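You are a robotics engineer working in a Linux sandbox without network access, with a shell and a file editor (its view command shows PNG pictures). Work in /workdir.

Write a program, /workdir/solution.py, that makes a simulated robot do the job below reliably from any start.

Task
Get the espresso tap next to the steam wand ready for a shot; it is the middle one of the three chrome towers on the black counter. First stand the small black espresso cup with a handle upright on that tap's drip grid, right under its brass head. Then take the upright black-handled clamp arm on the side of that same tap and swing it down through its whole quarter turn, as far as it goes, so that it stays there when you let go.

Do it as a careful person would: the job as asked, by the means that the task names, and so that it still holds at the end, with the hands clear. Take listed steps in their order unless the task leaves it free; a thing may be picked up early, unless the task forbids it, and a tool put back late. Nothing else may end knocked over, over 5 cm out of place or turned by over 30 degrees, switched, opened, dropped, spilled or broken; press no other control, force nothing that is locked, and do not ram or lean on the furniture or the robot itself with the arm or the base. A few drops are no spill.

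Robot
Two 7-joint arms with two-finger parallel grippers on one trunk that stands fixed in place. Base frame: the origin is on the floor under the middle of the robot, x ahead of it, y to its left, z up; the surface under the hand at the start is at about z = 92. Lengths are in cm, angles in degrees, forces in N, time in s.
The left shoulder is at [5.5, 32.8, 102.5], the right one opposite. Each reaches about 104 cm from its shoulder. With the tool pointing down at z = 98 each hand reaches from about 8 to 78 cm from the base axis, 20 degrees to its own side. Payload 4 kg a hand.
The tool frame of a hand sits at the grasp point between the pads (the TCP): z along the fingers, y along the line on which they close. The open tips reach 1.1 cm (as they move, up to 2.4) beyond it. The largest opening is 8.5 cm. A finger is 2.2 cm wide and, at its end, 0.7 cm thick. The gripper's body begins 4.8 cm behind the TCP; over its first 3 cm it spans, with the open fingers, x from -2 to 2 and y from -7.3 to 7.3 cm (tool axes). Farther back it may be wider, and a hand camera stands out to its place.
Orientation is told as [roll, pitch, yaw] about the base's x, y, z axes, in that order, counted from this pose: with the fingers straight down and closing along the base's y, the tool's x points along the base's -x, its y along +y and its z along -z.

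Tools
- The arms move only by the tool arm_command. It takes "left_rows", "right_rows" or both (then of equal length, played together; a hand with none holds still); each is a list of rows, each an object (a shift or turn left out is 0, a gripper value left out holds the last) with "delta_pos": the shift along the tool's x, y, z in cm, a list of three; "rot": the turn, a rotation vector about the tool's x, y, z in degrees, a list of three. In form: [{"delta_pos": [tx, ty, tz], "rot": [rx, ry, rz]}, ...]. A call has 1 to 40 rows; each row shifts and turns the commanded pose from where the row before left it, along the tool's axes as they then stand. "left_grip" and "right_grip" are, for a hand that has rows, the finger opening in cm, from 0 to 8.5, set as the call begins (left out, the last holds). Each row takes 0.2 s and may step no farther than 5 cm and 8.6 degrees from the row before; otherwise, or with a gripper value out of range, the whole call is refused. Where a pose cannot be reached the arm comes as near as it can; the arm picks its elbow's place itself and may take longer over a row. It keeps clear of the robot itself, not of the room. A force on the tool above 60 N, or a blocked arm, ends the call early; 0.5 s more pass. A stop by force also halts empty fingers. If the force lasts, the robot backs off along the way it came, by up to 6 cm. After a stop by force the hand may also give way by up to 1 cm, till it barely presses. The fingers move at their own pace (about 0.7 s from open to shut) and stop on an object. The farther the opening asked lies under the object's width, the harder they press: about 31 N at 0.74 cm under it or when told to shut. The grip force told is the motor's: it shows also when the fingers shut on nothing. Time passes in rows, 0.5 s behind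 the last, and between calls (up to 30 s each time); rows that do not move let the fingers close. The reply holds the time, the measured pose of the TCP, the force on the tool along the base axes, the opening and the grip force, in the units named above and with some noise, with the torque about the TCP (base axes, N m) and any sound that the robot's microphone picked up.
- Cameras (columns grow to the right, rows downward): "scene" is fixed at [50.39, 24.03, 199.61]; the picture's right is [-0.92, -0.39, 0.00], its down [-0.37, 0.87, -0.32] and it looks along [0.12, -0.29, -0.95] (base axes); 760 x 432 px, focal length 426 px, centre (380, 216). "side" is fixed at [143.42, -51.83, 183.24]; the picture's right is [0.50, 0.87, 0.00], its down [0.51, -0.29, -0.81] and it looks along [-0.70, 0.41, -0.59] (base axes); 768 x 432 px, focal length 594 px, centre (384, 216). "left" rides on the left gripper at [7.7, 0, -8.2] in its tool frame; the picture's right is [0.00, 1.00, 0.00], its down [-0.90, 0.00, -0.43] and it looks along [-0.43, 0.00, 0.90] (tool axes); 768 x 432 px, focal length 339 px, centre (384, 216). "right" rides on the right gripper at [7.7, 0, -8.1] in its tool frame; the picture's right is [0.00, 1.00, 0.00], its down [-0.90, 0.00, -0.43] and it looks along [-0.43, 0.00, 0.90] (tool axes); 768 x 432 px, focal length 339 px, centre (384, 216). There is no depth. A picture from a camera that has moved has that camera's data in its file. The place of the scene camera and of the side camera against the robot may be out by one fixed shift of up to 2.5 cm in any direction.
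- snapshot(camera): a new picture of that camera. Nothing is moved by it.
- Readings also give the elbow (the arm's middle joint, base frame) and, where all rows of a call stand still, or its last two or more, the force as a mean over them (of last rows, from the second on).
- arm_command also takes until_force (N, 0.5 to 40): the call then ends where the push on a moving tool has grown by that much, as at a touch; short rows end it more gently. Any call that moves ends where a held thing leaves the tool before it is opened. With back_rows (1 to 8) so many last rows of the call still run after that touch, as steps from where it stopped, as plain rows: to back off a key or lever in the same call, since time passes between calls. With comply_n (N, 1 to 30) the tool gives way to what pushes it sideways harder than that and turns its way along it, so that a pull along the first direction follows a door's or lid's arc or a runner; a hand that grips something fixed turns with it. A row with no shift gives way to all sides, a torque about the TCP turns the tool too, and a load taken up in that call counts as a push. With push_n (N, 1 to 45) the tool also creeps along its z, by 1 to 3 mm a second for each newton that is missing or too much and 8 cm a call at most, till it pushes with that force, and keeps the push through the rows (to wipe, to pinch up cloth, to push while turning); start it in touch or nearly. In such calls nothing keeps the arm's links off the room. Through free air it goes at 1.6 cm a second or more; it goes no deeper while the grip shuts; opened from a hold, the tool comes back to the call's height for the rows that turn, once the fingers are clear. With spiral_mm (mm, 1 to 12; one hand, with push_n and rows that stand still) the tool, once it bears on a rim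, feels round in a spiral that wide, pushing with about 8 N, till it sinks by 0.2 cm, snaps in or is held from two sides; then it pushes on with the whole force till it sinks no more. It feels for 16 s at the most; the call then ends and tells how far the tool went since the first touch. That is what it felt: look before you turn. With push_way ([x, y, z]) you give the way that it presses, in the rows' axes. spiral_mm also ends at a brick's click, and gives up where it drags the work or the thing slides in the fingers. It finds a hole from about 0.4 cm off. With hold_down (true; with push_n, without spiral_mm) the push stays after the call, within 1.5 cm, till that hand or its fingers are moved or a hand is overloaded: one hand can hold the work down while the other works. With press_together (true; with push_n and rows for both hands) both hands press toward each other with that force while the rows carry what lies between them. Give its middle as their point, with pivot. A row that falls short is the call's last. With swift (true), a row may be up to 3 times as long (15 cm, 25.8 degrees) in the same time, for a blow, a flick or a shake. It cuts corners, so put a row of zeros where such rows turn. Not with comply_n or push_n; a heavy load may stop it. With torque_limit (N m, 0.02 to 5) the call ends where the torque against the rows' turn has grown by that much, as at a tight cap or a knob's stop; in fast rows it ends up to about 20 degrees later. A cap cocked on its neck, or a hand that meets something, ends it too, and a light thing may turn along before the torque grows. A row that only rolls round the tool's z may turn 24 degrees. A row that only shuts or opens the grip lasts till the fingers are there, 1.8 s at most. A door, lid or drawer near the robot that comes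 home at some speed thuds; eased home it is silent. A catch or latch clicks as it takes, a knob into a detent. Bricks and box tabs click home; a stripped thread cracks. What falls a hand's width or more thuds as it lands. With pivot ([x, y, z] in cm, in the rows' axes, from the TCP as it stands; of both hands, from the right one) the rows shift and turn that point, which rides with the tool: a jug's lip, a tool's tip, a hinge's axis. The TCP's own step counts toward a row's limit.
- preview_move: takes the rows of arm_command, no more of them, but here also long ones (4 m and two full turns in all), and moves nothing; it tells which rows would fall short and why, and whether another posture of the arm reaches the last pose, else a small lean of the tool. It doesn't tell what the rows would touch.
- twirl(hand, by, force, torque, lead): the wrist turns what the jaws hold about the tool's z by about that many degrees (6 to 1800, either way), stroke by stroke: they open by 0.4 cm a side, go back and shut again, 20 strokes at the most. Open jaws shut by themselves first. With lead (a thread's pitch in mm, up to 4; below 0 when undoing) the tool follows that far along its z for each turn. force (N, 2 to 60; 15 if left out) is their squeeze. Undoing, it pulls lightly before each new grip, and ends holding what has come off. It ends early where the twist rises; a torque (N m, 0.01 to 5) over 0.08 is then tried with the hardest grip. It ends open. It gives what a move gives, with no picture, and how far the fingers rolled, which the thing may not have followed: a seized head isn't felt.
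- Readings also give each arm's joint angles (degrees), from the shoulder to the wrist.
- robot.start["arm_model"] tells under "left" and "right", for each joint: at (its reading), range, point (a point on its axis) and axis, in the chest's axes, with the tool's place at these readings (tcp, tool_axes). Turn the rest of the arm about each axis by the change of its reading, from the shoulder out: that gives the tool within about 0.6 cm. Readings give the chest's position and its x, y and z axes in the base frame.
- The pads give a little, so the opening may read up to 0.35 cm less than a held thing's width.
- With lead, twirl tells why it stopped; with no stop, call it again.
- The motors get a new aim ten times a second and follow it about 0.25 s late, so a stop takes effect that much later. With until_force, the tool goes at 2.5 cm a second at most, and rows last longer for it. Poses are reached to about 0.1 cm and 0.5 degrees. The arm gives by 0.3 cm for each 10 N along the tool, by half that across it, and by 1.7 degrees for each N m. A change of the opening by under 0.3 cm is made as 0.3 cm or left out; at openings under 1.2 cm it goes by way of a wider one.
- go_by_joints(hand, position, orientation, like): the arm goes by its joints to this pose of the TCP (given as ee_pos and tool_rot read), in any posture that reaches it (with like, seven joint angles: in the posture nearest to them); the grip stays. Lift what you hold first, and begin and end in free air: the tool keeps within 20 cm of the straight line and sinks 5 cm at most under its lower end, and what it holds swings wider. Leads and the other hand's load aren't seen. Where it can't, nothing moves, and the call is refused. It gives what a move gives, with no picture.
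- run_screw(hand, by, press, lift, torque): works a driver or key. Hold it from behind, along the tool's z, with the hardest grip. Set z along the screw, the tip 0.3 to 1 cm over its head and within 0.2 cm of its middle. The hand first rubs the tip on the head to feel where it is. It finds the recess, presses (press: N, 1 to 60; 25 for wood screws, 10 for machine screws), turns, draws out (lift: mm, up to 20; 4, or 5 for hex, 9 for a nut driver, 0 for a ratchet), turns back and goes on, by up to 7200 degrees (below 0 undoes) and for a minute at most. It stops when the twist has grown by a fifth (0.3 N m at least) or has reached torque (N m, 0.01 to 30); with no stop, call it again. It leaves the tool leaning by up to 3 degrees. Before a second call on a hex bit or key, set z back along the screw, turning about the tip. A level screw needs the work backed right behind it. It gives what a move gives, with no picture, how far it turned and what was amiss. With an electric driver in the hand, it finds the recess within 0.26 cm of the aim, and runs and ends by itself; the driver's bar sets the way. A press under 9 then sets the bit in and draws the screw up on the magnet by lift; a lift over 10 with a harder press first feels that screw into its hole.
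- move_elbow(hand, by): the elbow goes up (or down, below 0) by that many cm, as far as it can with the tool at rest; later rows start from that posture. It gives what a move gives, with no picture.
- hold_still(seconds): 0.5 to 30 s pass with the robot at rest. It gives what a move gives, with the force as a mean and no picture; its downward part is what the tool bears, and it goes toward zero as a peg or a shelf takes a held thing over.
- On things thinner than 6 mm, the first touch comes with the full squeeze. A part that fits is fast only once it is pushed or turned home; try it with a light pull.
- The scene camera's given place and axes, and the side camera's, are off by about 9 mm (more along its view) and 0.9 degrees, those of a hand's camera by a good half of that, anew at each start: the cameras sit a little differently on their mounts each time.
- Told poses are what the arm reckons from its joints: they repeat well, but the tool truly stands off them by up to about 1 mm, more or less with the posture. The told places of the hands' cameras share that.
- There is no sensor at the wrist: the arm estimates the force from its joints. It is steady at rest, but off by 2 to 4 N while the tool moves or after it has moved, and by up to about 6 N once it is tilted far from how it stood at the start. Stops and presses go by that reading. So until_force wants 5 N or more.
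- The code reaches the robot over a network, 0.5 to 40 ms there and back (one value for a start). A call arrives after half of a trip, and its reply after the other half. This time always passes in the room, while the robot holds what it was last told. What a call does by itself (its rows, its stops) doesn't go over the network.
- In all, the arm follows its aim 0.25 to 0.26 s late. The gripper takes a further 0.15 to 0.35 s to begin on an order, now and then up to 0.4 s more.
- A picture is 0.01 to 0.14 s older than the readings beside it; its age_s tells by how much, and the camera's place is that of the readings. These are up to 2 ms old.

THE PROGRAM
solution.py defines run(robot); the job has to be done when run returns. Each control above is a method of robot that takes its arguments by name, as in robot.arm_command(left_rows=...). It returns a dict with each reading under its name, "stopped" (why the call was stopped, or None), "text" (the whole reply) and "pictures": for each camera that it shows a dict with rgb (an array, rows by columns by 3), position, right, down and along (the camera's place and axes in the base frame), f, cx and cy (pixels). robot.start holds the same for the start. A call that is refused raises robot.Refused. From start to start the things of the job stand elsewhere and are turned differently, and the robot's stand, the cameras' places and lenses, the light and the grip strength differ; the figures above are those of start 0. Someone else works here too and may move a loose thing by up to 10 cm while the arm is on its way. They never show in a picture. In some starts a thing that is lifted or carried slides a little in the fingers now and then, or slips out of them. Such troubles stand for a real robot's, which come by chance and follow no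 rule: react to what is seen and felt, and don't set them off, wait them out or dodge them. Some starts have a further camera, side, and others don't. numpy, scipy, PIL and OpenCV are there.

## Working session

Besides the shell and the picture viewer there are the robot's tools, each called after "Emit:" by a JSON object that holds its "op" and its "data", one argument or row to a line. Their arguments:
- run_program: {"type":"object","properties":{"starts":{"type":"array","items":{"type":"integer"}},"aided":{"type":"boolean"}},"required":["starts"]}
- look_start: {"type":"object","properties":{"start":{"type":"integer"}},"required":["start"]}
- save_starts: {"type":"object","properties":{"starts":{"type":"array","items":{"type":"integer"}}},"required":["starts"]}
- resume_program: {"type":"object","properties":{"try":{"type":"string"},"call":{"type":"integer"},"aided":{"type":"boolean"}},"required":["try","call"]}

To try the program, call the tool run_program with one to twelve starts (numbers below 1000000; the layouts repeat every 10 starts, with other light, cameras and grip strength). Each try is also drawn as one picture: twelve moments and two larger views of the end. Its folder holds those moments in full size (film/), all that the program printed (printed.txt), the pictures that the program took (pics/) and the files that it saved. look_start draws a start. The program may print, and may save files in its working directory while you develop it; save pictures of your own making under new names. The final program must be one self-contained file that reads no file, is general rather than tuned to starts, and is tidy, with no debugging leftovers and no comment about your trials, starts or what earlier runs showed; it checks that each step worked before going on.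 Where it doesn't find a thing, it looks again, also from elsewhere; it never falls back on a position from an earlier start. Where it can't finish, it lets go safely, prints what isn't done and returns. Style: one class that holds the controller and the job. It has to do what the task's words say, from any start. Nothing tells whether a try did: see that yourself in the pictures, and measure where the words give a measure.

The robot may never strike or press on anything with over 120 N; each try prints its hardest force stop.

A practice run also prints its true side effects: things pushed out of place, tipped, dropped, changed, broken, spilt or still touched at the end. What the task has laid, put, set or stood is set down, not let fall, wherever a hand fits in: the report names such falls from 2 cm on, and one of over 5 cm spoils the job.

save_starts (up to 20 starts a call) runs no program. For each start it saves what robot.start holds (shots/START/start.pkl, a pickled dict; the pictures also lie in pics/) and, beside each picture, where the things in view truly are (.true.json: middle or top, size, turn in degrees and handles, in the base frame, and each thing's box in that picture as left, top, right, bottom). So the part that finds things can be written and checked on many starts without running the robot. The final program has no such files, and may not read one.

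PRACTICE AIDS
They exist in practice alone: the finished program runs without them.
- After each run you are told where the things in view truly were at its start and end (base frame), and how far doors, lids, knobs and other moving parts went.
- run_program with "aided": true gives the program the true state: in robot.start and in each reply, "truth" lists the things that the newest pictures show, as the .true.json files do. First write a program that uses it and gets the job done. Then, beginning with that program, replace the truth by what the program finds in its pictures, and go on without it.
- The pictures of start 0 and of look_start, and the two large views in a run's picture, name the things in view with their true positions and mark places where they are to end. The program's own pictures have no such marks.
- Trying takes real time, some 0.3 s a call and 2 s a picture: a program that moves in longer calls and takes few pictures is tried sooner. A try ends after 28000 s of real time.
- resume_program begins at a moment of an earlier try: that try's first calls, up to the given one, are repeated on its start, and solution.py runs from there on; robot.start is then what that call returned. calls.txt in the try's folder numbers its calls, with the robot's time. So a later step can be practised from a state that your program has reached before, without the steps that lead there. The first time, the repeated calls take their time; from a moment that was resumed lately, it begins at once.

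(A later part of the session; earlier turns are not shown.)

View /workdir/runs/014_start34/film.png

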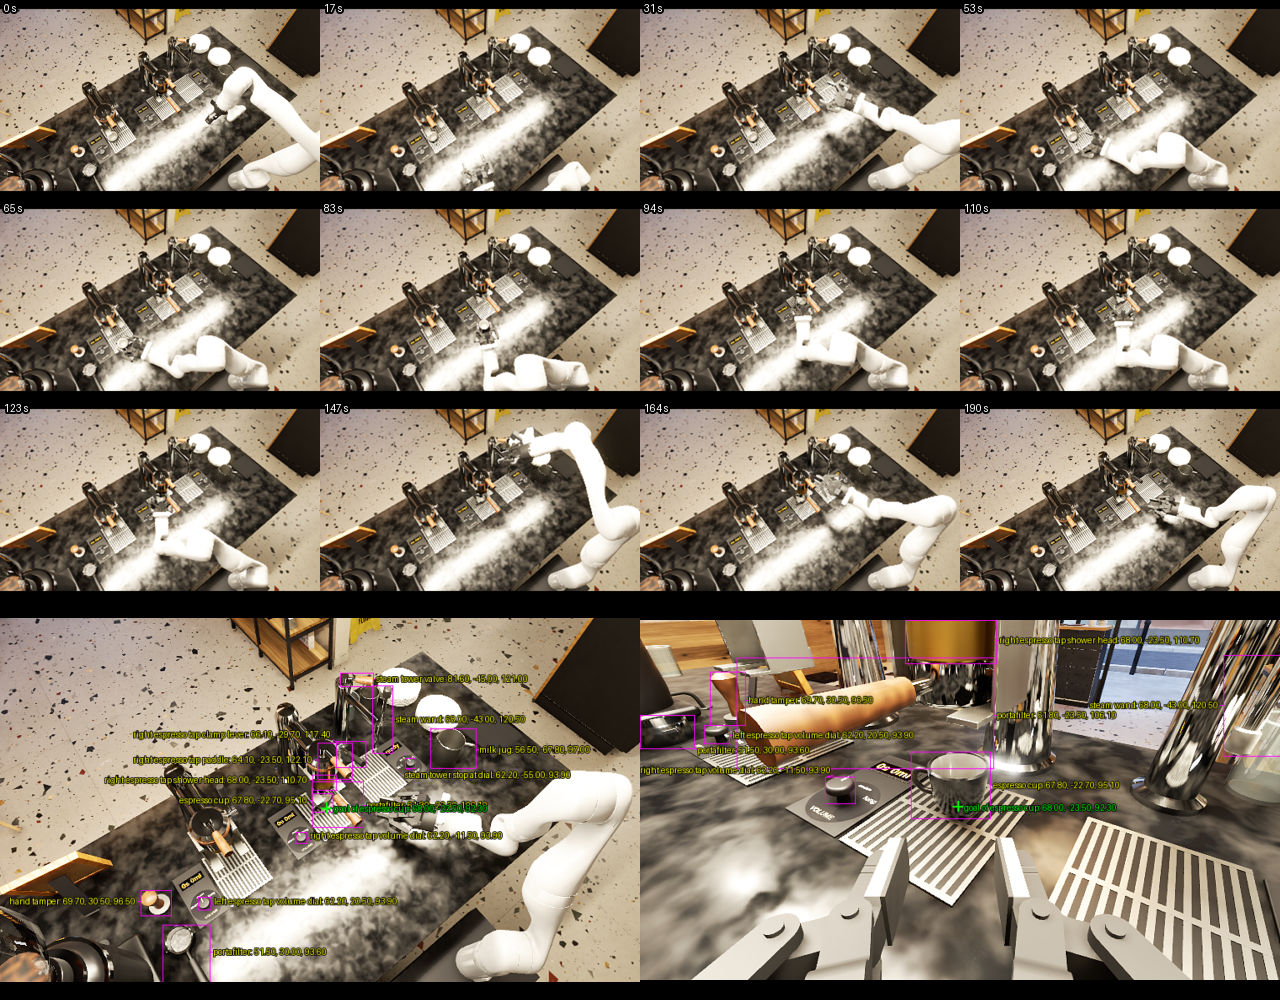

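```bash
cd /workdir && grep -n "set_down" -B8 -A4 runs/014_start33/log.txt | cut -c1-200; grep -h "STOP" runs/01[1-4]_start*/log.txt | cut -c1-80 | head -40
```

```text
182-  95.6 arm_c r 6 [75.71, 4.58, 97.94] F[-0.2, -0.8, -2.5] o6.27 g21.9 q[28, 56, 26, 88, 47, -67, -44]   
183->> cup_slide [0.18 0.08 0.07] t=96 cpu=0.0 
184-  97.3 arm_c r 6 [77.83, 6.18, 97.85] F[0.0, -1.6, -0.7] o6.27 g21.5 q[29, 58, 26, 82, 47, -64, -46]   
185->> cup_slide [0.18 0.08 0.07] t=97 cpu=0.0 
186-  98.0 arm_c r 1 [77.62, 6.09, 97.93] F[1.6, -2.3, -0.7] o6.27 g22.0 q[29, 58, 26, 83, 47, -64, -45]   
187->> carry_cup None t=98 cpu=0.7 
188-  101.3 arm_c r 14 [77.62, 6.08, 96.74] F[0.2, -3.1, 3.4] o6.27 g21.6 q[28, 59, 25, 83, 46, -65, -44]   
189-  104.1 arm_c r 4 [77.63, 6.08, 96.74] F[1.4, -2.5, -1.6] o8.51 g0.1 q[28, 59, 25, 83, 46, -65, -44]   
190:>> set_down None t=104 cpu=0.0 
191-  107.4 arm_c r 14 [70.8, -3.58, 101.57] F[1.5, -1.9, -1.7] o8.51 g0.1 q[23, 47, 28, 102, 53, -76, -40]   
192-look right ok 13 bar [77.98  6.43 92.36 -0.08] mount [ 0.08  0.28  0.65  0.58  0.03 -0.14]
193-CUP True (array([-0.16, -0.17]), -60.0, 0.1) []
194->> stand_cup None t=107 cpu=2.3 
  130.8 arm_c l 15 [68.38, 23.65, 96.95] F[-0.2, 2.3, 0.3] o6.36 g25.7 q[-22, 47
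  142.1 arm_c l 16 [70.62, 22.66, 96.75] F[-0.7, 1.7, 0.7] o6.32 g25.8 q[-20, 48
  152.9 arm_c l 16 [72.79, 21.72, 96.75] F[-1.9, 3.6, 0.1] o6.36 g26.0 q[-19, 49
  99.3 arm_c r 16 [74.99, -25.29, 96.9] F[-2.8, -1.5, 2.6] o6.32 g26.0 q[-1, 50,
  138.6 arm_c r 16 [77.88, -23.53, 96.82] F[-2.2, 0.3, 3.0] o6.27 g26.1 q[33, 55
  91.1 arm_c r 14 [77.48, 6.18, 96.88] F[0.8, 0.0, -3.9] o6.09 g31.1 q[15, 55, -
  95.5 arm_c l 32 [58.14, 30.55, 96.79] F[-0.4, 1.0, 2.6] o6.08 g20.6 q[18, 46, 
  120.3 arm_c l 14 [57.68, 25.05, 97.94] F[-0.6, 3.0, 0.5] o6.08 g21.4 q[44, 41,
  158.5 arm_c l 15 [72.49, -8.49, 97.2] F[-0.4, 0.2, 1.2] o6.03 g21.2 q[33, 50, 
  105.8 arm_c l 16 [72.47, 21.86, 96.7] F[-0.2, 1.3, 1.1] o6.19 g37.7 q[-18, 48,
  93.4 arm_c r 14 [67.4, -22.9, 96.9] F[3.3, -0.2, 1.4] o6.24 g35.5 q[42, 49, 7,
  77.8 arm_c l 16 [67.99, 46.43, 96.71] F[0.0, 0.4, 1.1] o6.2 g27.8 q[-45, 52, -
  175.1 arm_c l 15 [76.61, 24.76, 96.93] F[-2.5, 1.0, -0.4] o6.24 g27.5 q[20, 56
  93.5 arm_c r 15 [72.76, -38.41, 96.72] F[-1.3, 0.9, 1.4] o6.2 g38.8 q[21, 48, 
  68.3 arm_c r 14 [70.98, 8.59, 97.57] F[0.0, 2.0, 0.2] o6.16 g38.0 q[39, 44, -1
  133.7 arm_c r 15 [77.21, -24.06, 96.63] F[0.8, 2.1, -1.0] o6.24 g37.8 q[-1, 51
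  99.0 arm_c r 16 [66.63, -22.59, 97.72] F[2.8, 2.8, -1.0] o6.24 g21.1 q[44, 52,
  110.3 arm_c l 15 [67.47, 46.82, 96.74] F[2.5, -0.5, -0.5] o6.21 g19.4 q[-46, 5
  96.7 arm_c l 15 [70.3, 68.28, 97.42] F[0.2, -0.6, -1.2] o6.12 g37.8 q[-52, 56,
  109.7 arm_c l 14 [62.74, 69.58, 97.74] F[1.0, -0.4, -4.4] o6.12 g37.5 q[-59, 5
  120.1 arm_c l 14 [60.24, 70.18, 97.6] F[0.7, -0.4, -2.6] o6.15 g37.8 q[-62, 53
  154.3 arm_c l 14 [60.27, 37.45, 96.76] F[0.3, -2.2, -3.3] o6.12 g37.7 q[-45, 4
  171.8 arm_c l 15 [72.76, 31.79, 96.89] F[-0.3, -1.8, -3.5] o6.2 g38.1 q[-32, 5
  216.6 arm_c l 16 [70.27, 32.97, 96.41] F[1.6, -0.9, -1.8] o6.0 g38.3 q[-27, 49
  228.5 arm_c l 15 [72.79, 31.88, 96.76] F[-0.8, -1.5, -1.3] o6.12 g38.0 q[-25, 
  75.6 arm_c l 15 [67.23, 58.24, 98.47] F[1.1, 1.2, 2.0] o6.13 g30.5 q[-21, 29, 
  89.0 arm_c l 15 [63.09, 57.28, 96.92] F[-0.5, 2.2, 1.0] o6.08 g30.7 q[-22, 28,
  114.7 arm_c l 16 [62.69, 54.73, 97.96] F[-1.2, 4.9, 0.2] o6.33 g31.2 q[-39, 42
  127.2 arm_c l 15 [62.63, 46.64, 97.94] F[-0.1, 3.3, -0.6] o6.19 g31.0 q[-22, 4
  136.6 arm_c l 16 [62.56, 43.93, 97.88] F[0.4, 3.8, -1.1] o6.19 g31.1 q[-16, 43
  148.1 arm_c l 16 [62.55, 38.47, 97.84] F[0.2, 4.0, -0.4] o6.13 g30.7 q[-4, 43,
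  159.3 arm_c l 16 [62.52, 33.06, 97.86] F[-0.7, 2.5, 0.0] o6.05 g30.8 q[7, 45, 
  168.9 arm_c l 15 [62.64, 30.33, 97.86] F[1.1, 3.9, 0.2] o6.08 g30.3 q[12, 45, 
  192.6 arm_c l 15 [75.22, 25.17, 97.81] F[1.2, 1.1, -1.3] o6.05 g31.5 q[17, 55,
  203.6 arm_c l 14 [77.73, 26.32, 96.77] F[1.0, 1.3, 0.4] o6.16 g31.0 q[15, 56, 
  109.5 arm_c r 15 [72.56, -8.81, 96.87] F[-1.4, -1.7, -0.1] o6.21 g34.1 q[16, 4
  114.5 arm_c l 16 [72.68, 21.93, 96.65] F[-0.9, 0.8, 1.0] o6.35 g33.6 q[-25, 51
  69.5 arm_c r 15 [68.28, 8.18, 97.99] F[0.8, -3.4, -1.6] o6.25 g38.1 q[44, 48, 
  118.8 arm_c r 15 [77.83, -23.68, 96.65] F[0.6, -4.4, -0.8] o6.16 g37.4 q[-1, 5
  98.9 arm_c r 15 [67.81, -23.38, 96.71] F[-1.1, 0.4, 0.5] o6.03 g26.6 q[41, 50,
```

Emit:
{"op": "run_program", "data": {
  "starts": [36,37,38,39,40,41,42,43,44,45]
}}

```text
start 36: the program ran to its end; ended at 219 s after 140 calls; force stops 0; side effects: none; picture: runs/015_start36/film.png
truly, at the start (base frame, cm): espresso cup middle [67.9, 60.4, 95.1], turned 115.0 degrees; right espresso tap drip tray top [73.0, 31.5, 92.3], turned -90.0 degrees; right espresso tap clamp lever middle [74.6, 25.3, 119.4], turned to 0.0 degrees (shut 0.0, open 85.0); steam wand cloth middle [60.5, -31.6, 92.5], its own corners [[67.6, -23.8, 92.3], [67.2, -24.0, 92.9], [67.1, -39.1, 92.8], [67.4, -38.9, 92.3]], 57% lying open; milk jug middle [61.5, -12.8, 97.0], turned -140.0 degrees; espresso grinder double dose key middle [45.6, 98.5, 111.5], slid to -0.0 (shut 0.0, open 0.4); saucer middle [76.0, -21.0, 95.5], turned 101.0 degrees; saucer middle [76.0, -21.0, 94.9], turned 65.0 degrees; saucer middle [76.0, -21.0, 94.2], turned 92.0 degrees
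truly, at the end (base frame, cm): espresso cup middle [72.7, 32.3, 95.1], turned 112.0 degrees; right espresso tap drip tray top [73.0, 31.5, 92.3], turned -90.0 degrees; right espresso tap clamp lever middle [71.1, 25.3, 117.4], turned to 85.0 degrees (shut 0.0, open 85.0); portafilter middle [66.8, 31.5, 106.1], turned -90.0 degrees; right espresso tap shower head middle [73.0, 31.5, 110.7], slid to 2.72 (shut 0.0, open 2.7); right espresso tap volume dial middle [67.2, 43.5, 93.9], turned to 60.0 degrees (shut 0.0, open 120.0); right espresso tap paddle middle [69.1, 31.5, 122.1], turned to 0.0 degrees (shut 0.0, open 50.0); steam tower stop at dial middle [67.2, 0.0, 93.9], turned to 60.0 degrees (shut 0.0, open 120.0); steam wand middle [73.0, 12.0, 120.5], slid to 0.0 (shut 0.0, open 9.8); top bar tool drawer middle [48.5, 16.0, 73.9], slid to 0.0 (shut 0.0, open 40.6); steam wand cloth middle [60.5, -31.6, 92.5], its own corners [[67.6, -23.8, 92.3], [67.2, -24.0, 92.9], [67.1, -39.1, 92.8], [67.4, -38.9, 92.3]], 57% lying open; milk jug middle [61.5, -12.8, 97.0], turned -140.0 degrees; steam tower valve middle [86.6, 10.0, 121.0], turned to 0.0 degrees (shut 0.0, open 45.0); left espresso tap clamp lever middle [74.6, 57.3, 119.4], turned to 0.0 degrees (shut 0.0, open 85.0); saucer middle [76.0, -21.0, 95.5], turned 101.0 degrees; saucer middle [76.0, -21.0, 94.9], turned 65.0 degrees
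truly, parts that move: right espresso tap clamp lever turns from 0 (shut) to 85 (open) degrees: 0 at the start, 0 to 85 on the way, 85 at the end; espresso grinder double dose key slides from 0 (shut) to 4 (open) mm: -0 at the start, -0 to -0 on the way, -0 at the end; left espresso tap paddle turns from 0 (shut) to 50 (open) degrees: 0 at the start, 0 to 0 on the way, 0 at the end; left espresso tap shower head slides from 0 (shut) to 27 (open) mm: 0 at the start, 0 to 0 on the way, 0 at the end; left espresso tap volume dial turns from 0 (shut) to 120 (open) degrees: 60 at the start, 60 to 60 on the way, 60 at the end; left espresso tap clamp lever turns from 0 (shut) to 85 (open) degrees: 0 at the start, 0 to 0 on the way, 0 at the end; knock drawer slides from 0 (shut) to 312 (open) mm: 0 at the start, 0 to 0 on the way, 0 at the end; right espresso tap volume dial turns from 0 (shut) to 120 (open) degrees: 60 at the start, 60 to 60 on the way, 60 at the end
Done: the cup stands under the head and the clamp arm is down.

start 37: the program ran to its end; ended at 177 s after 123 calls; force stops 0; side effects: none; picture: runs/015_start37/film.png
truly, at the start (base frame, cm): espresso cup middle [75.1, 63.8, 95.1], turned 97.0 degrees; right espresso tap drip tray top [73.0, 31.5, 92.3], turned -90.0 degrees; right espresso tap clamp lever middle [74.6, 25.3, 119.4], turned to 0.0 degrees (shut 0.0, open 85.0); steam wand cloth middle [60.5, -31.6, 92.5], its own corners [[67.6, -23.8, 92.3], [67.2, -24.0, 92.9], [67.1, -39.1, 92.8], [67.4, -38.9, 92.3]], 57% lying open; portafilter middle [33.9, 85.0, 93.6], turned -90.0 degrees; milk jug middle [61.5, -12.8, 97.0], turned -140.0 degrees; hand tamper middle [52.1, 85.5, 96.5], turned 90.0 degrees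; espresso grinder double dose key middle [45.6, 98.5, 111.5], slid to -0.0 (shut 0.0, open 0.4); saucer middle [76.0, -21.0, 95.5], turned 101.0 degrees; saucer middle [76.0, -21.0, 94.9], turned 65.0 degrees; saucer middle [76.0, -21.0, 94.2], turned 92.0 degrees
truly, at the end (base frame, cm): espresso cup middle [72.7, 32.7, 95.1], turned 94.0 degrees; right espresso tap drip tray top [73.0, 31.5, 92.3], turned -90.0 degrees; right espresso tap clamp lever middle [71.1, 25.3, 117.4], turned to 85.0 degrees (shut 0.0, open 85.0); portafilter middle [66.8, 31.5, 106.1], turned -90.0 degrees; right espresso tap shower head middle [73.0, 31.5, 110.7], slid to 2.72 (shut 0.0, open 2.7); right espresso tap volume dial middle [67.2, 43.5, 93.9], turned to 60.0 degrees (shut 0.0, open 120.0); right espresso tap paddle middle [69.1, 31.5, 122.1], turned to 0.0 degrees (shut 0.0, open 50.0); steam tower stop at dial middle [67.2, 0.0, 93.9], turned to 60.0 degrees (shut 0.0, open 120.0); steam wand middle [73.0, 12.0, 120.5], slid to 0.0 (shut 0.0, open 9.8); steam wand cloth middle [60.5, -31.6, 92.5], its own corners [[67.6, -23.8, 92.3], [67.2, -24.0, 92.9], [67.1, -39.1, 92.8], [67.4, -38.9, 92.3]], 57% lying open; milk jug middle [61.5, -12.8, 97.0], turned -140.0 degrees; steam tower valve middle [86.6, 10.0, 121.0], turned to 0.0 degrees (shut 0.0, open 45.0); left espresso tap clamp lever middle [74.6, 57.3, 119.4], turned to 0.0 degrees (shut 0.0, open 85.0); saucer middle [76.0, -21.0, 95.5], turned 101.0 degrees; saucer middle [76.0, -21.0, 94.9], turned 65.0 degrees; saucer middle [76.0, -21.0, 94.2], turned 92.0 degrees
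truly, parts that move: right espresso tap clamp lever turns from 0 (shut) to 85 (open) degrees: 0 at the start, 0 to 85 on the way, 85 at the end; espresso grinder double dose key slides from 0 (shut) to 4 (open) mm: -0 at the start, -0 to -0 on the way, -0 at the end; espresso grinder single dose key slides from 0 (shut) to 4 (open) mm: -0 at the start, -0 to -0 on the way, -0 at the end; espresso grinder hopper gate slides from 0 (shut) to 30 (open) mm: 0 at the start, 0 to 0 on the way, 0 at the end; left espresso tap paddle turns from 0 (shut) to 50 (open) degrees: 0 at the start, 0 to 0 on the way, 0 at the end; left espresso tap volume dial turns from 0 (shut) to 120 (open) degrees: 60 at the start, 60 to 60 on the way, 60 at the end; left espresso tap shower head slides from 0 (shut) to 27 (open) mm: 0 at the start, 0 to 0 on the way, 0 at the end; left espresso tap clamp lever turns from 0 (shut) to 85 (open) degrees: 0 at the start, 0 to 0 on the way, 0 at the end
Done: the cup stands under the head and the clamp arm is down.

start 38: the program ran to its end; ended at 173 s after 118 calls; force stops 0; side effects: none; picture: runs/015_start38/film.png
truly, at the start (base frame, cm): espresso cup middle [73.5, 59.5, 95.1], turned -8.0 degrees; right espresso tap drip tray top [78.0, 26.5, 92.3], turned -90.0 degrees; right espresso tap clamp lever middle [79.6, 20.3, 119.4], turned to 0.0 degrees (shut 0.0, open 85.0); steam wand cloth middle [65.5, -36.6, 92.5], its own corners [[72.6, -28.8, 92.3], [72.2, -29.0, 92.9], [72.1, -44.1, 92.8], [72.4, -43.9, 92.3]], 57% lying open; portafilter middle [42.2, 80.0, 93.6], turned -90.0 degrees; milk jug middle [66.5, -17.8, 97.0], turned -140.0 degrees; espresso grinder double dose key middle [50.6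, 93.5, 111.5], slid to -0.0 (shut 0.0, open 0.4)
truly, at the end (base frame, cm): espresso cup middle [79.0, 26.4, 95.1], turned -6.0 degrees; right espresso tap drip tray top [78.0, 26.5, 92.3], turned -90.0 degrees; right espresso tap clamp lever middle [76.1, 20.3, 117.4], turned to 85.0 degrees (shut 0.0, open 85.0); portafilter middle [71.8, 26.5, 106.1], turned -90.0 degrees; right espresso tap shower head middle [78.0, 26.5, 110.7], slid to 2.72 (shut 0.0, open 2.7); right espresso tap volume dial middle [72.2, 38.5, 93.9], turned to 60.0 degrees (shut 0.0, open 120.0); right espresso tap paddle middle [74.1, 26.5, 122.1], turned to 0.0 degrees (shut 0.0, open 50.0); steam tower stop at dial middle [72.2, -5.0, 93.9], turned to 60.0 degrees (shut 0.0, open 120.0); steam wand middle [78.0, 7.0, 120.5], slid to 0.0 (shut 0.0, open 9.8); top bar tool drawer middle [53.5, 11.0, 73.9], slid to 0.0 (shut 0.0, open 40.6); steam wand cloth middle [65.5, -36.6, 92.5], its own corners [[72.6, -28.8, 92.3], [72.2, -29.0, 92.9], [72.1, -44.1, 92.8], [72.4, -43.9, 92.3]], 57% lying open; milk jug middle [66.5, -17.8, 97.0], turned -140.0 degrees; steam tower valve middle [91.6, 5.0, 121.0], turned to 0.0 degrees (shut 0.0, open 45.0); left espresso tap clamp lever middle [79.6, 52.3, 119.4], turned to 0.0 degrees (shut 0.0, open 85.0)
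truly, parts that move: right espresso tap clamp lever turns from 0 (shut) to 85 (open) degrees: 0 at the start, 0 to 85 on the way, 85 at the end; espresso grinder double dose key slides from 0 (shut) to 4 (open) mm: -0 at the start, -0 to -0 on the way, -0 at the end; left espresso tap paddle turns from 0 (shut) to 50 (open) degrees: 0 at the start, 0 to 0 on the way, 0 at the end; left espresso tap shower head slides from 0 (shut) to 27 (open) mm: 0 at the start, 0 to 0 on the way, 0 at the end; left espresso tap clamp lever turns from 0 (shut) to 85 (open) degrees: 0 at the start, 0 to 0 on the way, 0 at the end; left espresso tap volume dial turns from 0 (shut) to 120 (open) degrees: 60 at the start, 60 to 60 on the way, 60 at the end; right espresso tap volume dial turns from 0 (shut) to 120 (open) degrees: 60 at the start, 60 to 60 on the way, 60 at the end; espresso grinder single dose key slides from 0 (shut) to 4 (open) mm: -0 at the start, -0 to -0 on the way, -0 at the end
Done: the cup stands under the head and the clamp arm is down.

start 39: the program ran to its end; ended at 173 s after 112 calls; force stops 0; side effects: none; picture: runs/015_start39/film.png
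truly, at the start (base frame, cm): espresso cup middle [73.0, -3.6, 95.1], turned 48.0 degrees; right espresso tap drip tray top [73.0, -38.5, 92.3], turned -90.0 degrees; right espresso tap clamp lever middle [74.6, -44.7, 119.4], turned to 0.0 degrees (shut 0.0, open 85.0); espresso grinder single dose key middle [45.6, 35.5, 111.5], slid to -0.0 (shut 0.0, open 0.4); espresso grinder double dose key middle [45.6, 28.5, 111.5], slid to -0.0 (shut 0.0, open 0.4); espresso grinder hopper gate middle [54.1, 32.0, 124.0], slid to 0.0 (shut 0.0, open 3.0); portafilter middle [52.8, 18.7, 93.6], turned -90.0 degrees; right espresso tap paddle middle [69.1, -38.5, 122.1], turned to 0.0 degrees (shut 0.0, open 50.0); portafilter middle [66.8, -38.5, 106.1], turned -90.0 degrees; right espresso tap shower head middle [73.0, -38.5, 113.4], slid to 0.0 (shut 0.0, open 2.7); right espresso tap volume dial middle [67.2, -26.5, 93.9], turned to 60.0 degrees (shut 0.0, open 120.0); knock drawer middle [43.8, 24.4, 78.2], slid to 0.0 (shut 0.0, open 31.2); jug rinser star plate middle [12.0, 58.0, 94.3], slid to -0.0 (shut 0.0, open 0.7); hand tamper middle [71.0, 19.2, 96.5], turned 90.0 degrees; left espresso tap paddle middle [69.1, -6.5, 122.1], turned to 0.0 degrees (shut 0.0, open 50.0); left espresso tap clamp lever middle [74.6, -12.7, 119.4], turned to 0.0 degrees (shut 0.0, open 85.0)
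truly, at the end (base frame, cm): espresso cup middle [74.1, -38.7, 95.1], turned -6.0 degrees; right espresso tap drip tray top [73.0, -38.5, 92.3], turned -90.0 degrees; right espresso tap clamp lever middle [71.1, -44.7, 117.4], turned to 85.0 degrees (shut 0.0, open 85.0); espresso grinder single dose key middle [45.6, 35.5, 111.5], slid to -0.0 (shut 0.0, open 0.4); espresso grinder double dose key middle [45.6, 28.5, 111.5], slid to -0.0 (shut 0.0, open 0.4); portafilter middle [66.8, -38.5, 106.1], turned -90.0 degrees; espresso grinder hopper gate middle [54.1, 32.0, 124.0], slid to 0.0 (shut 0.0, open 3.0); right espresso tap shower head middle [73.0, -38.5, 110.7], slid to 2.72 (shut 0.0, open 2.7); right espresso tap volume dial middle [67.2, -26.5, 93.9], turned to 60.0 degrees (shut 0.0, open 120.0); right espresso tap paddle middle [69.1, -38.5, 122.1], turned to 0.0 degrees (shut 0.0, open 50.0); steam tower stop at dial middle [67.2, -70.0, 93.9], turned to 60.0 degrees (shut 0.0, open 120.0); steam wand middle [73.0, -58.0, 120.5], slid to 0.0 (shut 0.0, open 9.8); portafilter middle [52.8, 18.7, 93.6], turned -90.0 degrees; milk jug middle [61.5, -82.8, 97.0], turned -140.0 degrees; knock drawer middle [43.8, 24.4, 78.2], slid to 0.0 (shut 0.0, open 31.2); steam tower valve middle [86.6, -60.0, 121.0], turned to 0.0 degrees (shut 0.0, open 45.0)
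truly, parts that move: right espresso tap clamp lever turns from 0 (shut) to 85 (open) degrees: 0 at the start, 0 to 85 on the way, 85 at the end; espresso grinder single dose key slides from 0 (shut) to 4 (open) mm: -0 at the start, -0 to -0 on the way, -0 at the end; espresso grinder double dose key slides from 0 (shut) to 4 (open) mm: -0 at the start, -0 to -0 on the way, -0 at the end; espresso grinder hopper gate slides from 0 (shut) to 30 (open) mm: 0 at the start, 0 to 0 on the way, 0 at the end; right espresso tap paddle turns from 0 (shut) to 50 (open) degrees: 0 at the start, 0 to 0 on the way, 0 at the end; right espresso tap shower head slides from 0 (shut) to 27 (open) mm: 0 at the start, 0 to 27.2 on the way, 27.2 at the end; right espresso tap volume dial turns from 0 (shut) to 120 (open) degrees: 60 at the start, 60 to 60 on the way, 60 at the end; knock drawer slides from 0 (shut) to 312 (open) mm: 0 at the start, 0 to 0 on the way, 0 at the end
Done: the cup stands under the head and the clamp arm is down.

start 40: the program ran to its end; ended at 174 s after 122 calls; force stops 0; side effects: none; picture: runs/015_start40/film.png
truly, at the start (base frame, cm): espresso cup middle [73.1, 28.4, 95.1], turned -107.0 degrees; right espresso tap drip tray top [73.0, -8.5, 92.3], turned -90.0 degrees; right espresso tap clamp lever middle [74.6, -14.7, 119.4], turned to 0.0 degrees (shut 0.0, open 85.0); portafilter middle [46.2, 45.0, 93.6], turned -90.0 degrees; hand tamper middle [64.4, 45.5, 96.5], turned 90.0 degrees; left espresso tap paddle middle [69.1, 23.5, 122.1], turned to 0.0 degrees (shut 0.0, open 50.0); milk jug middle [61.5, -52.8, 97.0], turned -140.0 degrees; left espresso tap volume dial middle [67.2, 35.5, 93.9], turned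 to 60.0 degrees (shut 0.0, open 120.0); steam tower stop at dial middle [67.2, -40.0, 93.9], turned to 60.0 degrees (shut 0.0, open 120.0); steam wand middle [73.0, -28.0, 120.5], slid to 0.0 (shut 0.0, open 9.8); left espresso tap shower head middle [73.0, 23.5, 113.4], slid to 0.0 (shut 0.0, open 2.7); left espresso tap clamp lever middle [74.6, 17.3, 119.4], turned to 0.0 degrees (shut 0.0, open 85.0); right espresso tap paddle middle [69.1, -8.5, 122.1], turned to 0.0 degrees (shut 0.0, open 50.0); portafilter middle [66.8, -8.5, 106.1], turned -90.0 degrees; right espresso tap shower head middle [73.0, -8.5, 113.4], slid to 0.0 (shut 0.0, open 2.7)
truly, at the end (base frame, cm): espresso cup middle [72.4, -9.5, 95.1], turned -116.0 degrees; right espresso tap drip tray top [73.0, -8.5, 92.3], turned -90.0 degrees; right espresso tap clamp lever middle [71.3, -14.7, 117.9], turned to 74.5 degrees (shut 0.0, open 85.0); portafilter middle [66.8, -8.5, 106.1], turned -90.0 degrees; right espresso tap shower head middle [73.0, -8.5, 111.0], slid to 2.38 (shut 0.0, open 2.7); right espresso tap paddle middle [69.1, -8.5, 122.1], turned to 0.0 degrees (shut 0.0, open 50.0); steam wand middle [73.0, -28.0, 120.5], slid to 0.0 (shut 0.0, open 9.8); portafilter middle [46.2, 45.0, 93.6], turned -90.0 degrees; right espresso tap volume dial middle [67.2, 3.5, 93.9], turned to 60.0 degrees (shut 0.0, open 120.0); steam tower stop at dial middle [67.2, -40.0, 93.9], turned to 60.0 degrees (shut 0.0, open 120.0); hand tamper middle [64.4, 45.5, 96.5], turned 90.0 degrees; left espresso tap paddle middle [69.1, 23.5, 122.1], turned to 0.0 degrees (shut 0.0, open 50.0); steam tower valve middle [86.6, -30.0, 121.0], turned to 0.0 degrees (shut 0.0, open 45.0); left espresso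 tap volume dial middle [67.2, 35.5, 93.9], turned to 60.0 degrees (shut 0.0, open 120.0); left espresso tap shower head middle [73.0, 23.5, 113.4], slid to 0.0 (shut 0.0, open 2.7); milk jug middle [61.5, -52.8, 97.0], turned -140.0 degrees
truly, parts that move: right espresso tap clamp lever turns from 0 (shut) to 85 (open) degrees: 0 at the start, 0 to 85 on the way, 74.5 at the end; left espresso tap paddle turns from 0 (shut) to 50 (open) degrees: 0 at the start, 0 to 0 on the way, 0 at the end; left espresso tap volume dial turns from 0 (shut) to 120 (open) degrees: 60 at the start, 60 to 60 on the way, 60 at the end; steam tower stop at dial turns from 0 (shut) to 120 (open) degrees: 60 at the start, 60 to 60 on the way, 60 at the end; steam wand slides from 0 (shut) to 98 (open) mm: 0 at the start, 0 to 0 on the way, 0 at the end; left espresso tap shower head slides from 0 (shut) to 27 (open) mm: 0 at the start, 0 to 0 on the way, 0 at the end; left espresso tap clamp lever turns from 0 (shut) to 85 (open) degrees: 0 at the start, 0 to 0 on the way, 0 at the end; right espresso tap paddle turns from 0 (shut) to 50 (open) degrees: 0 at the start, 0 to 0 on the way, 0 at the end
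Done: the cup stands under the head and the clamp arm is down.

start 41: the program ran to its end; ended at 165 s after 108 calls; force stops 0; side effects: none; picture: runs/015_start41/film.png
truly, at the start (base frame, cm): espresso cup middle [72.9, 58.7, 95.1], turned -142.0 degrees; right espresso tap drip tray top [73.0, 21.5, 92.3], turned -90.0 degrees; right espresso tap clamp lever middle [74.6, 15.3, 119.4], turned to 0.0 degrees (shut 0.0, open 85.0); steam wand cloth middle [60.5, -41.6, 92.5], its own corners [[67.6, -33.8, 92.3], [67.2, -34.0, 92.9], [67.1, -49.1, 92.8], [67.4, -48.9, 92.3]], 57% lying open; milk jug middle [61.5, -22.8, 97.0], turned -140.0 degrees; portafilter middle [41.5, 75.0, 93.6], turned -90.0 degrees; espresso grinder double dose key middle [45.6, 88.5, 111.5], slid to -0.0 (shut 0.0, open 0.4); espresso grinder single dose key middle [45.6, 95.5, 111.5], slid to -0.0 (shut 0.0, open 0.4); steam tower stop at dial middle [67.2, -10.0, 93.9], turned to 60.0 degrees (shut 0.0, open 120.0); saucer middle [76.0, -31.0, 95.5], turned 101.0 degrees; saucer middle [76.0, -31.0, 94.9], turned 65.0 degrees; saucer middle [76.0, -31.0, 94.2], turned 92.0 degrees; saucer middle [76.0, -31.0, 93.6], turned 111.0 degrees; hand tamper middle [59.7, 75.5, 96.5], turned 90.0 degrees; saucer middle [76.0, -31.0, 93.0], turned 67.0 degrees; espresso grinder hopper gate middle [54.1, 92.0, 124.0], slid to 0.0 (shut 0.0, open 3.0)
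truly, at the end (base frame, cm): espresso cup middle [71.8, 22.0, 95.1], turned 163.0 degrees; right espresso tap drip tray top [73.0, 21.5, 92.3], turned -90.0 degrees; right espresso tap clamp lever middle [71.1, 15.3, 117.4], turned to 85.0 degrees (shut 0.0, open 85.0); portafilter middle [66.8, 21.5, 106.1], turned -90.0 degrees; right espresso tap shower head middle [73.0, 21.5, 110.7], slid to 2.72 (shut 0.0, open 2.7); right espresso tap volume dial middle [67.2, 33.5, 93.9], turned to 60.0 degrees (shut 0.0, open 120.0); right espresso tap paddle middle [69.1, 21.5, 122.1], turned to 0.0 degrees (shut 0.0, open 50.0); steam tower stop at dial middle [67.2, -10.0, 93.9], turned to 60.0 degrees (shut 0.0, open 120.0); steam wand middle [73.0, 2.0, 120.5], slid to 0.0 (shut 0.0, open 9.8); steam wand cloth middle [60.5, -41.6, 92.5], its own corners [[67.6, -33.8, 92.3], [67.2, -34.0, 92.9], [67.1, -49.1, 92.8], [67.4, -48.9, 92.3]], 57% lying open; milk jug middle [61.5, -22.8, 97.0], turned -140.0 degrees; steam tower valve middle [86.6, 0.0, 121.0], turned to 0.0 degrees (shut 0.0, open 45.0); left espresso tap clamp lever middle [74.6, 47.3, 119.4], turned to 0.0 degrees (shut 0.0, open 85.0); saucer middle [76.0, -31.0, 95.5], turned 101.0 degrees; saucer middle [76.0, -31.0, 94.9], turned 65.0 degrees; saucer middle [76.0, -31.0, 94.2], turned 92.0 degrees
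truly, parts that move: right espresso tap clamp lever turns from 0 (shut) to 85 (open) degrees: 0 at the start, 0 to 85 on the way, 85 at the end; espresso grinder double dose key slides from 0 (shut) to 4 (open) mm: -0 at the start, -0 to -0 on the way, -0 at the end; espresso grinder single dose key slides from 0 (shut) to 4 (open) mm: -0 at the start, -0 to -0 on the way, -0 at the end; steam tower stop at dial turns from 0 (shut) to 120 (open) degrees: 60 at the start, 60 to 60 on the way, 60 at the end; espresso grinder hopper gate slides from 0 (shut) to 30 (open) mm: 0 at the start, 0 to 0 on the way, 0 at the end; left espresso tap paddle turns from 0 (shut) to 50 (open) degrees: 0 at the start, 0 to 0 on the way, 0 at the end; left espresso tap volume dial turns from 0 (shut) to 120 (open) degrees: 60 at the start, 60 to 60 on the way, 60 at the end; knock drawer slides from 0 (shut) to 312 (open) mm: 0 at the start, 0 to 0 on the way, 0 at the end
Done: the cup stands under the head and the clamp arm is down.

start 42: the program ran to its end; ended at 307 s after 210 calls; force stops 0; side effects: none; picture: runs/015_start42/film.png
truly, at the start (base frame, cm): espresso cup middle [77.7, 10.8, 95.1], turned 27.0 degrees; right espresso tap drip tray top [78.0, -23.5, 92.3], turned -90.0 degrees; right espresso tap clamp lever middle [79.6, -29.7, 119.4], turned to 0.0 degrees (shut 0.0, open 85.0); portafilter middle [40.6, 30.0, 93.6], turned -90.0 degrees; hand tamper middle [58.8, 30.5, 96.5], turned 90.0 degrees; knock drawer middle [48.8, 39.4, 78.2], slid to 0.0 (shut 0.0, open 31.2); right espresso tap paddle middle [74.1, -23.5, 122.1], turned to 0.0 degrees (shut 0.0, open 50.0); portafilter middle [71.8, -23.5, 106.1], turned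 -90.0 degrees; left espresso tap volume dial middle [72.2, 20.5, 93.9], turned to 60.0 degrees (shut 0.0, open 120.0); right espresso tap shower head middle [78.0, -23.5, 113.4], slid to 0.0 (shut 0.0, open 2.7); steam wand middle [78.0, -43.0, 120.5], slid to 0.0 (shut 0.0, open 9.8); top bar tool drawer middle [53.5, -39.0, 73.9], slid to 0.0 (shut 0.0, open 40.6)
truly, at the end (base frame, cm): espresso cup middle [79.1, -23.7, 95.1], turned 0.0 degrees; right espresso tap drip tray top [78.0, -23.5, 92.3], turned -90.0 degrees; right espresso tap clamp lever middle [76.1, -29.7, 117.4], turned to 85.0 degrees (shut 0.0, open 85.0); right espresso tap volume dial middle [72.2, -11.5, 93.9], turned to 60.0 degrees (shut 0.0, open 120.0); portafilter middle [71.8, -23.5, 106.1], turned -90.0 degrees; right espresso tap shower head middle [78.0, -23.5, 110.7], slid to 2.72 (shut 0.0, open 2.7); portafilter middle [40.6, 30.0, 93.6], turned -90.0 degrees; right espresso tap paddle middle [74.1, -23.5, 122.1], turned to 0.0 degrees (shut 0.0, open 50.0); hand tamper middle [58.8, 30.5, 96.5], turned 90.0 degrees; left espresso tap clamp lever middle [79.6, 2.3, 119.4], turned to 0.0 degrees (shut 0.0, open 85.0); left espresso tap shower head middle [78.0, 8.5, 113.4], slid to 0.0 (shut 0.0, open 2.7); left espresso tap paddle middle [74.1, 8.5, 122.1], turned to 0.0 degrees (shut 0.0, open 50.0); steam wand middle [78.0, -43.0, 120.5], slid to 0.0 (shut 0.0, open 9.8); knock drawer middle [48.8, 39.4, 78.2], slid to 0.0 (shut 0.0, open 31.2); left espresso tap volume dial middle [72.2, 20.5, 93.9], turned to 60.0 degrees (shut 0.0, open 120.0); steam tower stop at dial middle [72.2, -55.0, 93.9], turned to 60.0 degrees (shut 0.0, open 120.0)
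truly, parts that move: right espresso tap clamp lever turns from 0 (shut) to 85 (open) degrees: 0 at the start, 0 to 85 on the way, 85 at the end; knock drawer slides from 0 (shut) to 312 (open) mm: 0 at the start, 0 to 0 on the way, 0 at the end; right espresso tap paddle turns from 0 (shut) to 50 (open) degrees: 0 at the start, 0 to 0 on the way, 0 at the end; left espresso tap volume dial turns from 0 (shut) to 120 (open) degrees: 60 at the start, 60 to 60 on the way, 60 at the end; right espresso tap shower head slides from 0 (shut) to 27 (open) mm: 0 at the start, 0 to 27.2 on the way, 27.2 at the end; steam wand slides from 0 (shut) to 98 (open) mm: 0 at the start, 0 to 0 on the way, 0 at the end; top bar tool drawer slides from 0 (shut) to 406 (open) mm: 0 at the start, 0 to 0 on the way, 0 at the end; right espresso tap volume dial turns from 0 (shut) to 120 (open) degrees: 60 at the start, 60 to 60 on the way, 60 at the end
REFUSED go_by_joints
Done: the cup stands under the head and the clamp arm is down.

start 43: the program ran to its end; ended at 190 s after 130 calls; force stops 0; side effects: none; picture: runs/015_start43/film.png
truly, at the start (base frame, cm): espresso cup middle [74.2, 43.8, 95.1], turned 74.0 degrees; right espresso tap drip tray top [78.0, 6.5, 92.3], turned -90.0 degrees; right espresso tap clamp lever middle [79.6, 0.3, 119.4], turned to 0.0 degrees (shut 0.0, open 85.0); milk jug middle [66.5, -37.8, 97.0], turned -140.0 degrees; left espresso tap paddle middle [74.1, 38.5, 122.1], turned to 0.0 degrees (shut 0.0, open 50.0); steam tower stop at dial middle [72.2, -25.0, 93.9], turned to 60.0 degrees (shut 0.0, open 120.0); left espresso tap shower head middle [78.0, 38.5, 113.4], slid to 0.0 (shut 0.0, open 2.7); steam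 wand cloth middle [65.5, -56.6, 92.5], its own corners [[72.6, -48.8, 92.3], [72.2, -49.0, 92.9], [72.1, -64.1, 92.8], [72.4, -63.9, 92.3]], 57% lying open; espresso grinder double dose key middle [50.6, 73.5, 111.5], slid to -0.0 (shut 0.0, open 0.4); right espresso tap volume dial middle [72.2, 18.5, 93.9], turned to 60.0 degrees (shut 0.0, open 120.0); left espresso tap clamp lever middle [79.6, 32.3, 119.4], turned to 0.0 degrees (shut 0.0, open 85.0); left espresso tap volume dial middle [72.2, 50.5, 93.9], turned to 60.0 degrees (shut 0.0, open 120.0)
truly, at the end (base frame, cm): espresso cup middle [78.8, 7.4, 95.1], turned 64.0 degrees; right espresso tap drip tray top [78.0, 6.5, 92.3], turned -90.0 degrees; right espresso tap clamp lever middle [76.1, 0.3, 117.4], turned to 85.0 degrees (shut 0.0, open 85.0); portafilter middle [71.8, 6.5, 106.1], turned -90.0 degrees; right espresso tap shower head middle [78.0, 6.5, 110.7], slid to 2.72 (shut 0.0, open 2.7); right espresso tap volume dial middle [72.2, 18.5, 93.9], turned to 60.0 degrees (shut 0.0, open 120.0); right espresso tap paddle middle [74.1, 6.5, 122.1], turned to 0.0 degrees (shut 0.0, open 50.0); steam tower stop at dial middle [72.2, -25.0, 93.9], turned to 60.0 degrees (shut 0.0, open 120.0); steam wand middle [78.0, -13.0, 120.5], slid to 0.0 (shut 0.0, open 9.8); top bar tool drawer middle [53.5, -9.0, 73.9], slid to 0.0 (shut 0.0, open 40.6); milk jug middle [66.5, -37.8, 97.0], turned -140.0 degrees; left espresso tap paddle middle [74.1, 38.5, 122.1], turned to 0.0 degrees (shut 0.0, open 50.0); steam tower valve middle [91.6, -15.0, 121.0], turned to 0.0 degrees (shut 0.0, open 45.0); left espresso tap shower head middle [78.0, 38.5, 113.4], slid to 0.0 (shut 0.0, open 2.7); espresso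 grinder double dose key middle [50.6, 73.5, 111.5], slid to -0.0 (shut 0.0, open 0.4); left espresso tap clamp lever middle [79.6, 32.3, 119.4], turned to 0.0 degrees (shut 0.0, open 85.0)
truly, parts that move: right espresso tap clamp lever turns from 0 (shut) to 85 (open) degrees: 0 at the start, 0 to 85 on the way, 85 at the end; left espresso tap paddle turns from 0 (shut) to 50 (open) degrees: 0 at the start, 0 to 0 on the way, 0 at the end; steam tower stop at dial turns from 0 (shut) to 120 (open) degrees: 60 at the start, 60 to 60 on the way, 60 at the end; left espresso tap shower head slides from 0 (shut) to 27 (open) mm: 0 at the start, 0 to 0 on the way, 0 at the end; espresso grinder double dose key slides from 0 (shut) to 4 (open) mm: -0 at the start, -0 to -0 on the way, -0 at the end; right espresso tap volume dial turns from 0 (shut) to 120 (open) degrees: 60 at the start, 60 to 60 on the way, 60 at the end; left espresso tap clamp lever turns from 0 (shut) to 85 (open) degrees: 0 at the start, 0 to 0 on the way, 0 at the end; left espresso tap volume dial turns from 0 (shut) to 120 (open) degrees: 60 at the start, 60 to 60 on the way, 60 at the end
Done: the cup stands under the head and the clamp arm is down.

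start 44: the program ran to its end; ended at 177 s after 114 calls; force stops 0; side effects: none; picture: runs/015_start44/film.png
truly, at the start (base frame, cm): espresso cup middle [63.9, 11.8, 95.1], turned 173.0 degrees; right espresso tap drip tray top [68.0, -23.5, 92.3], turned -90.0 degrees; right espresso tap clamp lever middle [69.6, -29.7, 119.4], turned to 0.0 degrees (shut 0.0, open 85.0); espresso grinder double dose key middle [40.6, 43.5, 111.5], slid to -0.0 (shut 0.0, open 0.4); espresso grinder single dose key middle [40.6, 50.5, 111.5], slid to -0.0 (shut 0.0, open 0.4); espresso grinder hopper gate middle [49.1, 47.0, 124.0], slid to 0.0 (shut 0.0, open 3.0); portafilter middle [51.5, 30.0, 93.6], turned -90.0 degrees; right espresso tap paddle middle [64.1, -23.5, 122.1], turned to 0.0 degrees (shut 0.0, open 50.0); portafilter middle [61.8, -23.5, 106.1], turned -90.0 degrees; right espresso tap shower head middle [68.0, -23.5, 113.4], slid to 0.0 (shut 0.0, open 2.7); steam wand middle [68.0, -43.0, 120.5], slid to 0.0 (shut 0.0, open 9.8); left espresso tap volume dial middle [62.2, 20.5, 93.9], turned to 60.0 degrees (shut 0.0, open 120.0); hand tamper middle [69.7, 30.5, 96.5], turned 90.0 degrees; left espresso tap paddle middle [64.1, 8.5, 122.1], turned to 0.0 degrees (shut 0.0, open 50.0); steam tower stop at dial middle [62.2, -55.0, 93.9], turned to 60.0 degrees (shut 0.0, open 120.0); right espresso tap volume dial middle [62.2, -11.5, 93.9], turned to 60.0 degrees (shut 0.0, open 120.0)
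truly, at the end (base frame, cm): espresso cup middle [67.5, -22.5, 95.1], turned 115.0 degrees; right espresso tap drip tray top [68.0, -23.5, 92.3], turned -90.0 degrees; right espresso tap clamp lever middle [66.1, -29.7, 117.4], turned to 85.0 degrees (shut 0.0, open 85.0); espresso grinder double dose key middle [40.6, 43.5, 111.5], slid to -0.0 (shut 0.0, open 0.4); espresso grinder single dose key middle [40.6, 50.5, 111.5], slid to -0.0 (shut 0.0, open 0.4); portafilter middle [61.8, -23.5, 106.1], turned -90.0 degrees; right espresso tap shower head middle [68.0, -23.5, 110.7], slid to 2.72 (shut 0.0, open 2.7); espresso grinder hopper gate middle [49.1, 47.0, 124.0], slid to 0.0 (shut 0.0, open 3.0); steam tower stop at dial middle [62.2, -55.0, 93.9], turned to 60.0 degrees (shut 0.0, open 120.0); right espresso tap paddle middle [64.1, -23.5, 122.1], turned to 0.0 degrees (shut 0.0, open 50.0); steam wand middle [68.0, -43.0, 120.5], slid to 0.0 (shut 0.0, open 9.8); right espresso tap volume dial middle [62.2, -11.5, 93.9], turned to 60.0 degrees (shut 0.0, open 120.0); portafilter middle [51.5, 30.0, 93.6], turned -90.0 degrees; milk jug middle [56.5, -67.8, 97.0], turned -140.0 degrees; left espresso tap volume dial middle [62.2, 20.5, 93.9], turned to 60.0 degrees (shut 0.0, open 120.0); steam tower valve middle [81.6, -45.0, 121.0], turned to 0.0 degrees (shut 0.0, open 45.0)
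truly, parts that move: right espresso tap clamp lever turns from 0 (shut) to 85 (open) degrees: 0 at the start, 0 to 85 on the way, 85 at the end; espresso grinder double dose key slides from 0 (shut) to 4 (open) mm: -0 at the start, -0 to -0 on the way, -0 at the end; espresso grinder single dose key slides from 0 (shut) to 4 (open) mm: -0 at the start, -0 to -0 on the way, -0 at the end; espresso grinder hopper gate slides from 0 (shut) to 30 (open) mm: 0 at the start, 0 to 0 on the way, 0 at the end; right espresso tap paddle turns from 0 (shut) to 50 (open) degrees: 0 at the start, 0 to 0 on the way, 0 at the end; right espresso tap shower head slides from 0 (shut) to 27 (open) mm: 0 at the start, 0 to 27.2 on the way, 27.2 at the end; steam wand slides from 0 (shut) to 98 (open) mm: 0 at the start, 0 to 0 on the way, 0 at the end; left espresso tap volume dial turns from 0 (shut) to 120 (open) degrees: 60 at the start, 60 to 60 on the way, 60 at the end
Done: the cup stands under the head and the clamp arm is down.

start 45: the program ran to its end; ended at 170 s after 112 calls; force stops 0; side effects: none; picture: runs/015_start45/film.png
truly, at the start (base frame, cm): espresso cup middle [71.1, 79.2, 95.1], turned 4.0 degrees; right espresso tap drip tray top [68.0, 46.5, 92.3], turned -90.0 degrees; right espresso tap clamp lever middle [69.6, 40.3, 119.4], turned to 0.0 degrees (shut 0.0, open 85.0); steam wand cloth middle [55.5, -16.6, 92.5], its own corners [[62.6, -8.8, 92.3], [62.2, -9.0, 92.9], [62.1, -24.1, 92.8], [62.4, -23.9, 92.3]], 57% lying open
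truly, at the end (base frame, cm): espresso cup middle [68.9, 45.9, 95.1], turned -40.0 degrees; right espresso tap drip tray top [68.0, 46.5, 92.3], turned -90.0 degrees; right espresso tap clamp lever middle [66.1, 40.3, 117.4], turned to 85.0 degrees (shut 0.0, open 85.0); portafilter middle [61.8, 46.5, 106.1], turned -90.0 degrees; right espresso tap shower head middle [68.0, 46.5, 110.7], slid to 2.72 (shut 0.0, open 2.7); right espresso tap paddle middle [64.1, 46.5, 122.1], turned to 0.0 degrees (shut 0.0, open 50.0); steam wand middle [68.0, 27.0, 120.5], slid to 0.0 (shut 0.0, open 9.8); steam tower stop at dial middle [62.2, 15.0, 93.9], turned to 60.0 degrees (shut 0.0, open 120.0); right espresso tap volume dial middle [62.2, 58.5, 93.9], turned to 60.0 degrees (shut 0.0, open 120.0); steam wand cloth middle [55.5, -16.6, 92.5], its own corners [[62.6, -8.8, 92.3], [62.2, -9.0, 92.9], [62.1, -24.1, 92.8], [62.4, -23.9, 92.3]], 57% lying open; steam tower valve middle [81.6, 25.0, 121.0], turned to 0.0 degrees (shut 0.0, open 45.0); milk jug middle [56.5, 2.2, 97.0], turned -140.0 degrees; left espresso tap clamp lever middle [69.6, 72.3, 119.4], turned to 0.0 degrees (shut 0.0, open 85.0); glass middle [91.0, 18.0, 96.5], turned 90.0 degrees
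truly, parts that move: right espresso tap clamp lever turns from 0 (shut) to 85 (open) degrees: 0 at the start, 0 to 85 on the way, 85 at the end; knock drawer slides from 0 (shut) to 312 (open) mm: 0 at the start, 0 to 0 on the way, 0 at the end; left espresso tap volume dial turns from 0 (shut) to 120 (open) degrees: 60 at the start, 60 to 60 on the way, 60 at the end; left espresso tap paddle turns from 0 (shut) to 50 (open) degrees: 0 at the start, 0 to 0 on the way, 0 at the end; left espresso tap shower head slides from 0 (shut) to 27 (open) mm: 0 at the start, 0 to 0 on the way, 0 at the end; right espresso tap volume dial turns from 0 (shut) to 120 (open) degrees: 60 at the start, 60 to 60 on the way, 60 at the end; left espresso tap clamp lever turns from 0 (shut) to 85 (open) degrees: 0 at the start, 0 to 0 on the way, 0 at the end; right espresso tap paddle turns from 0 (shut) to 50 (open) degrees: 0 at the start, 0 to 0 on the way, 0 at the end
Done: the cup stands under the head and the clamp arm is down.
```

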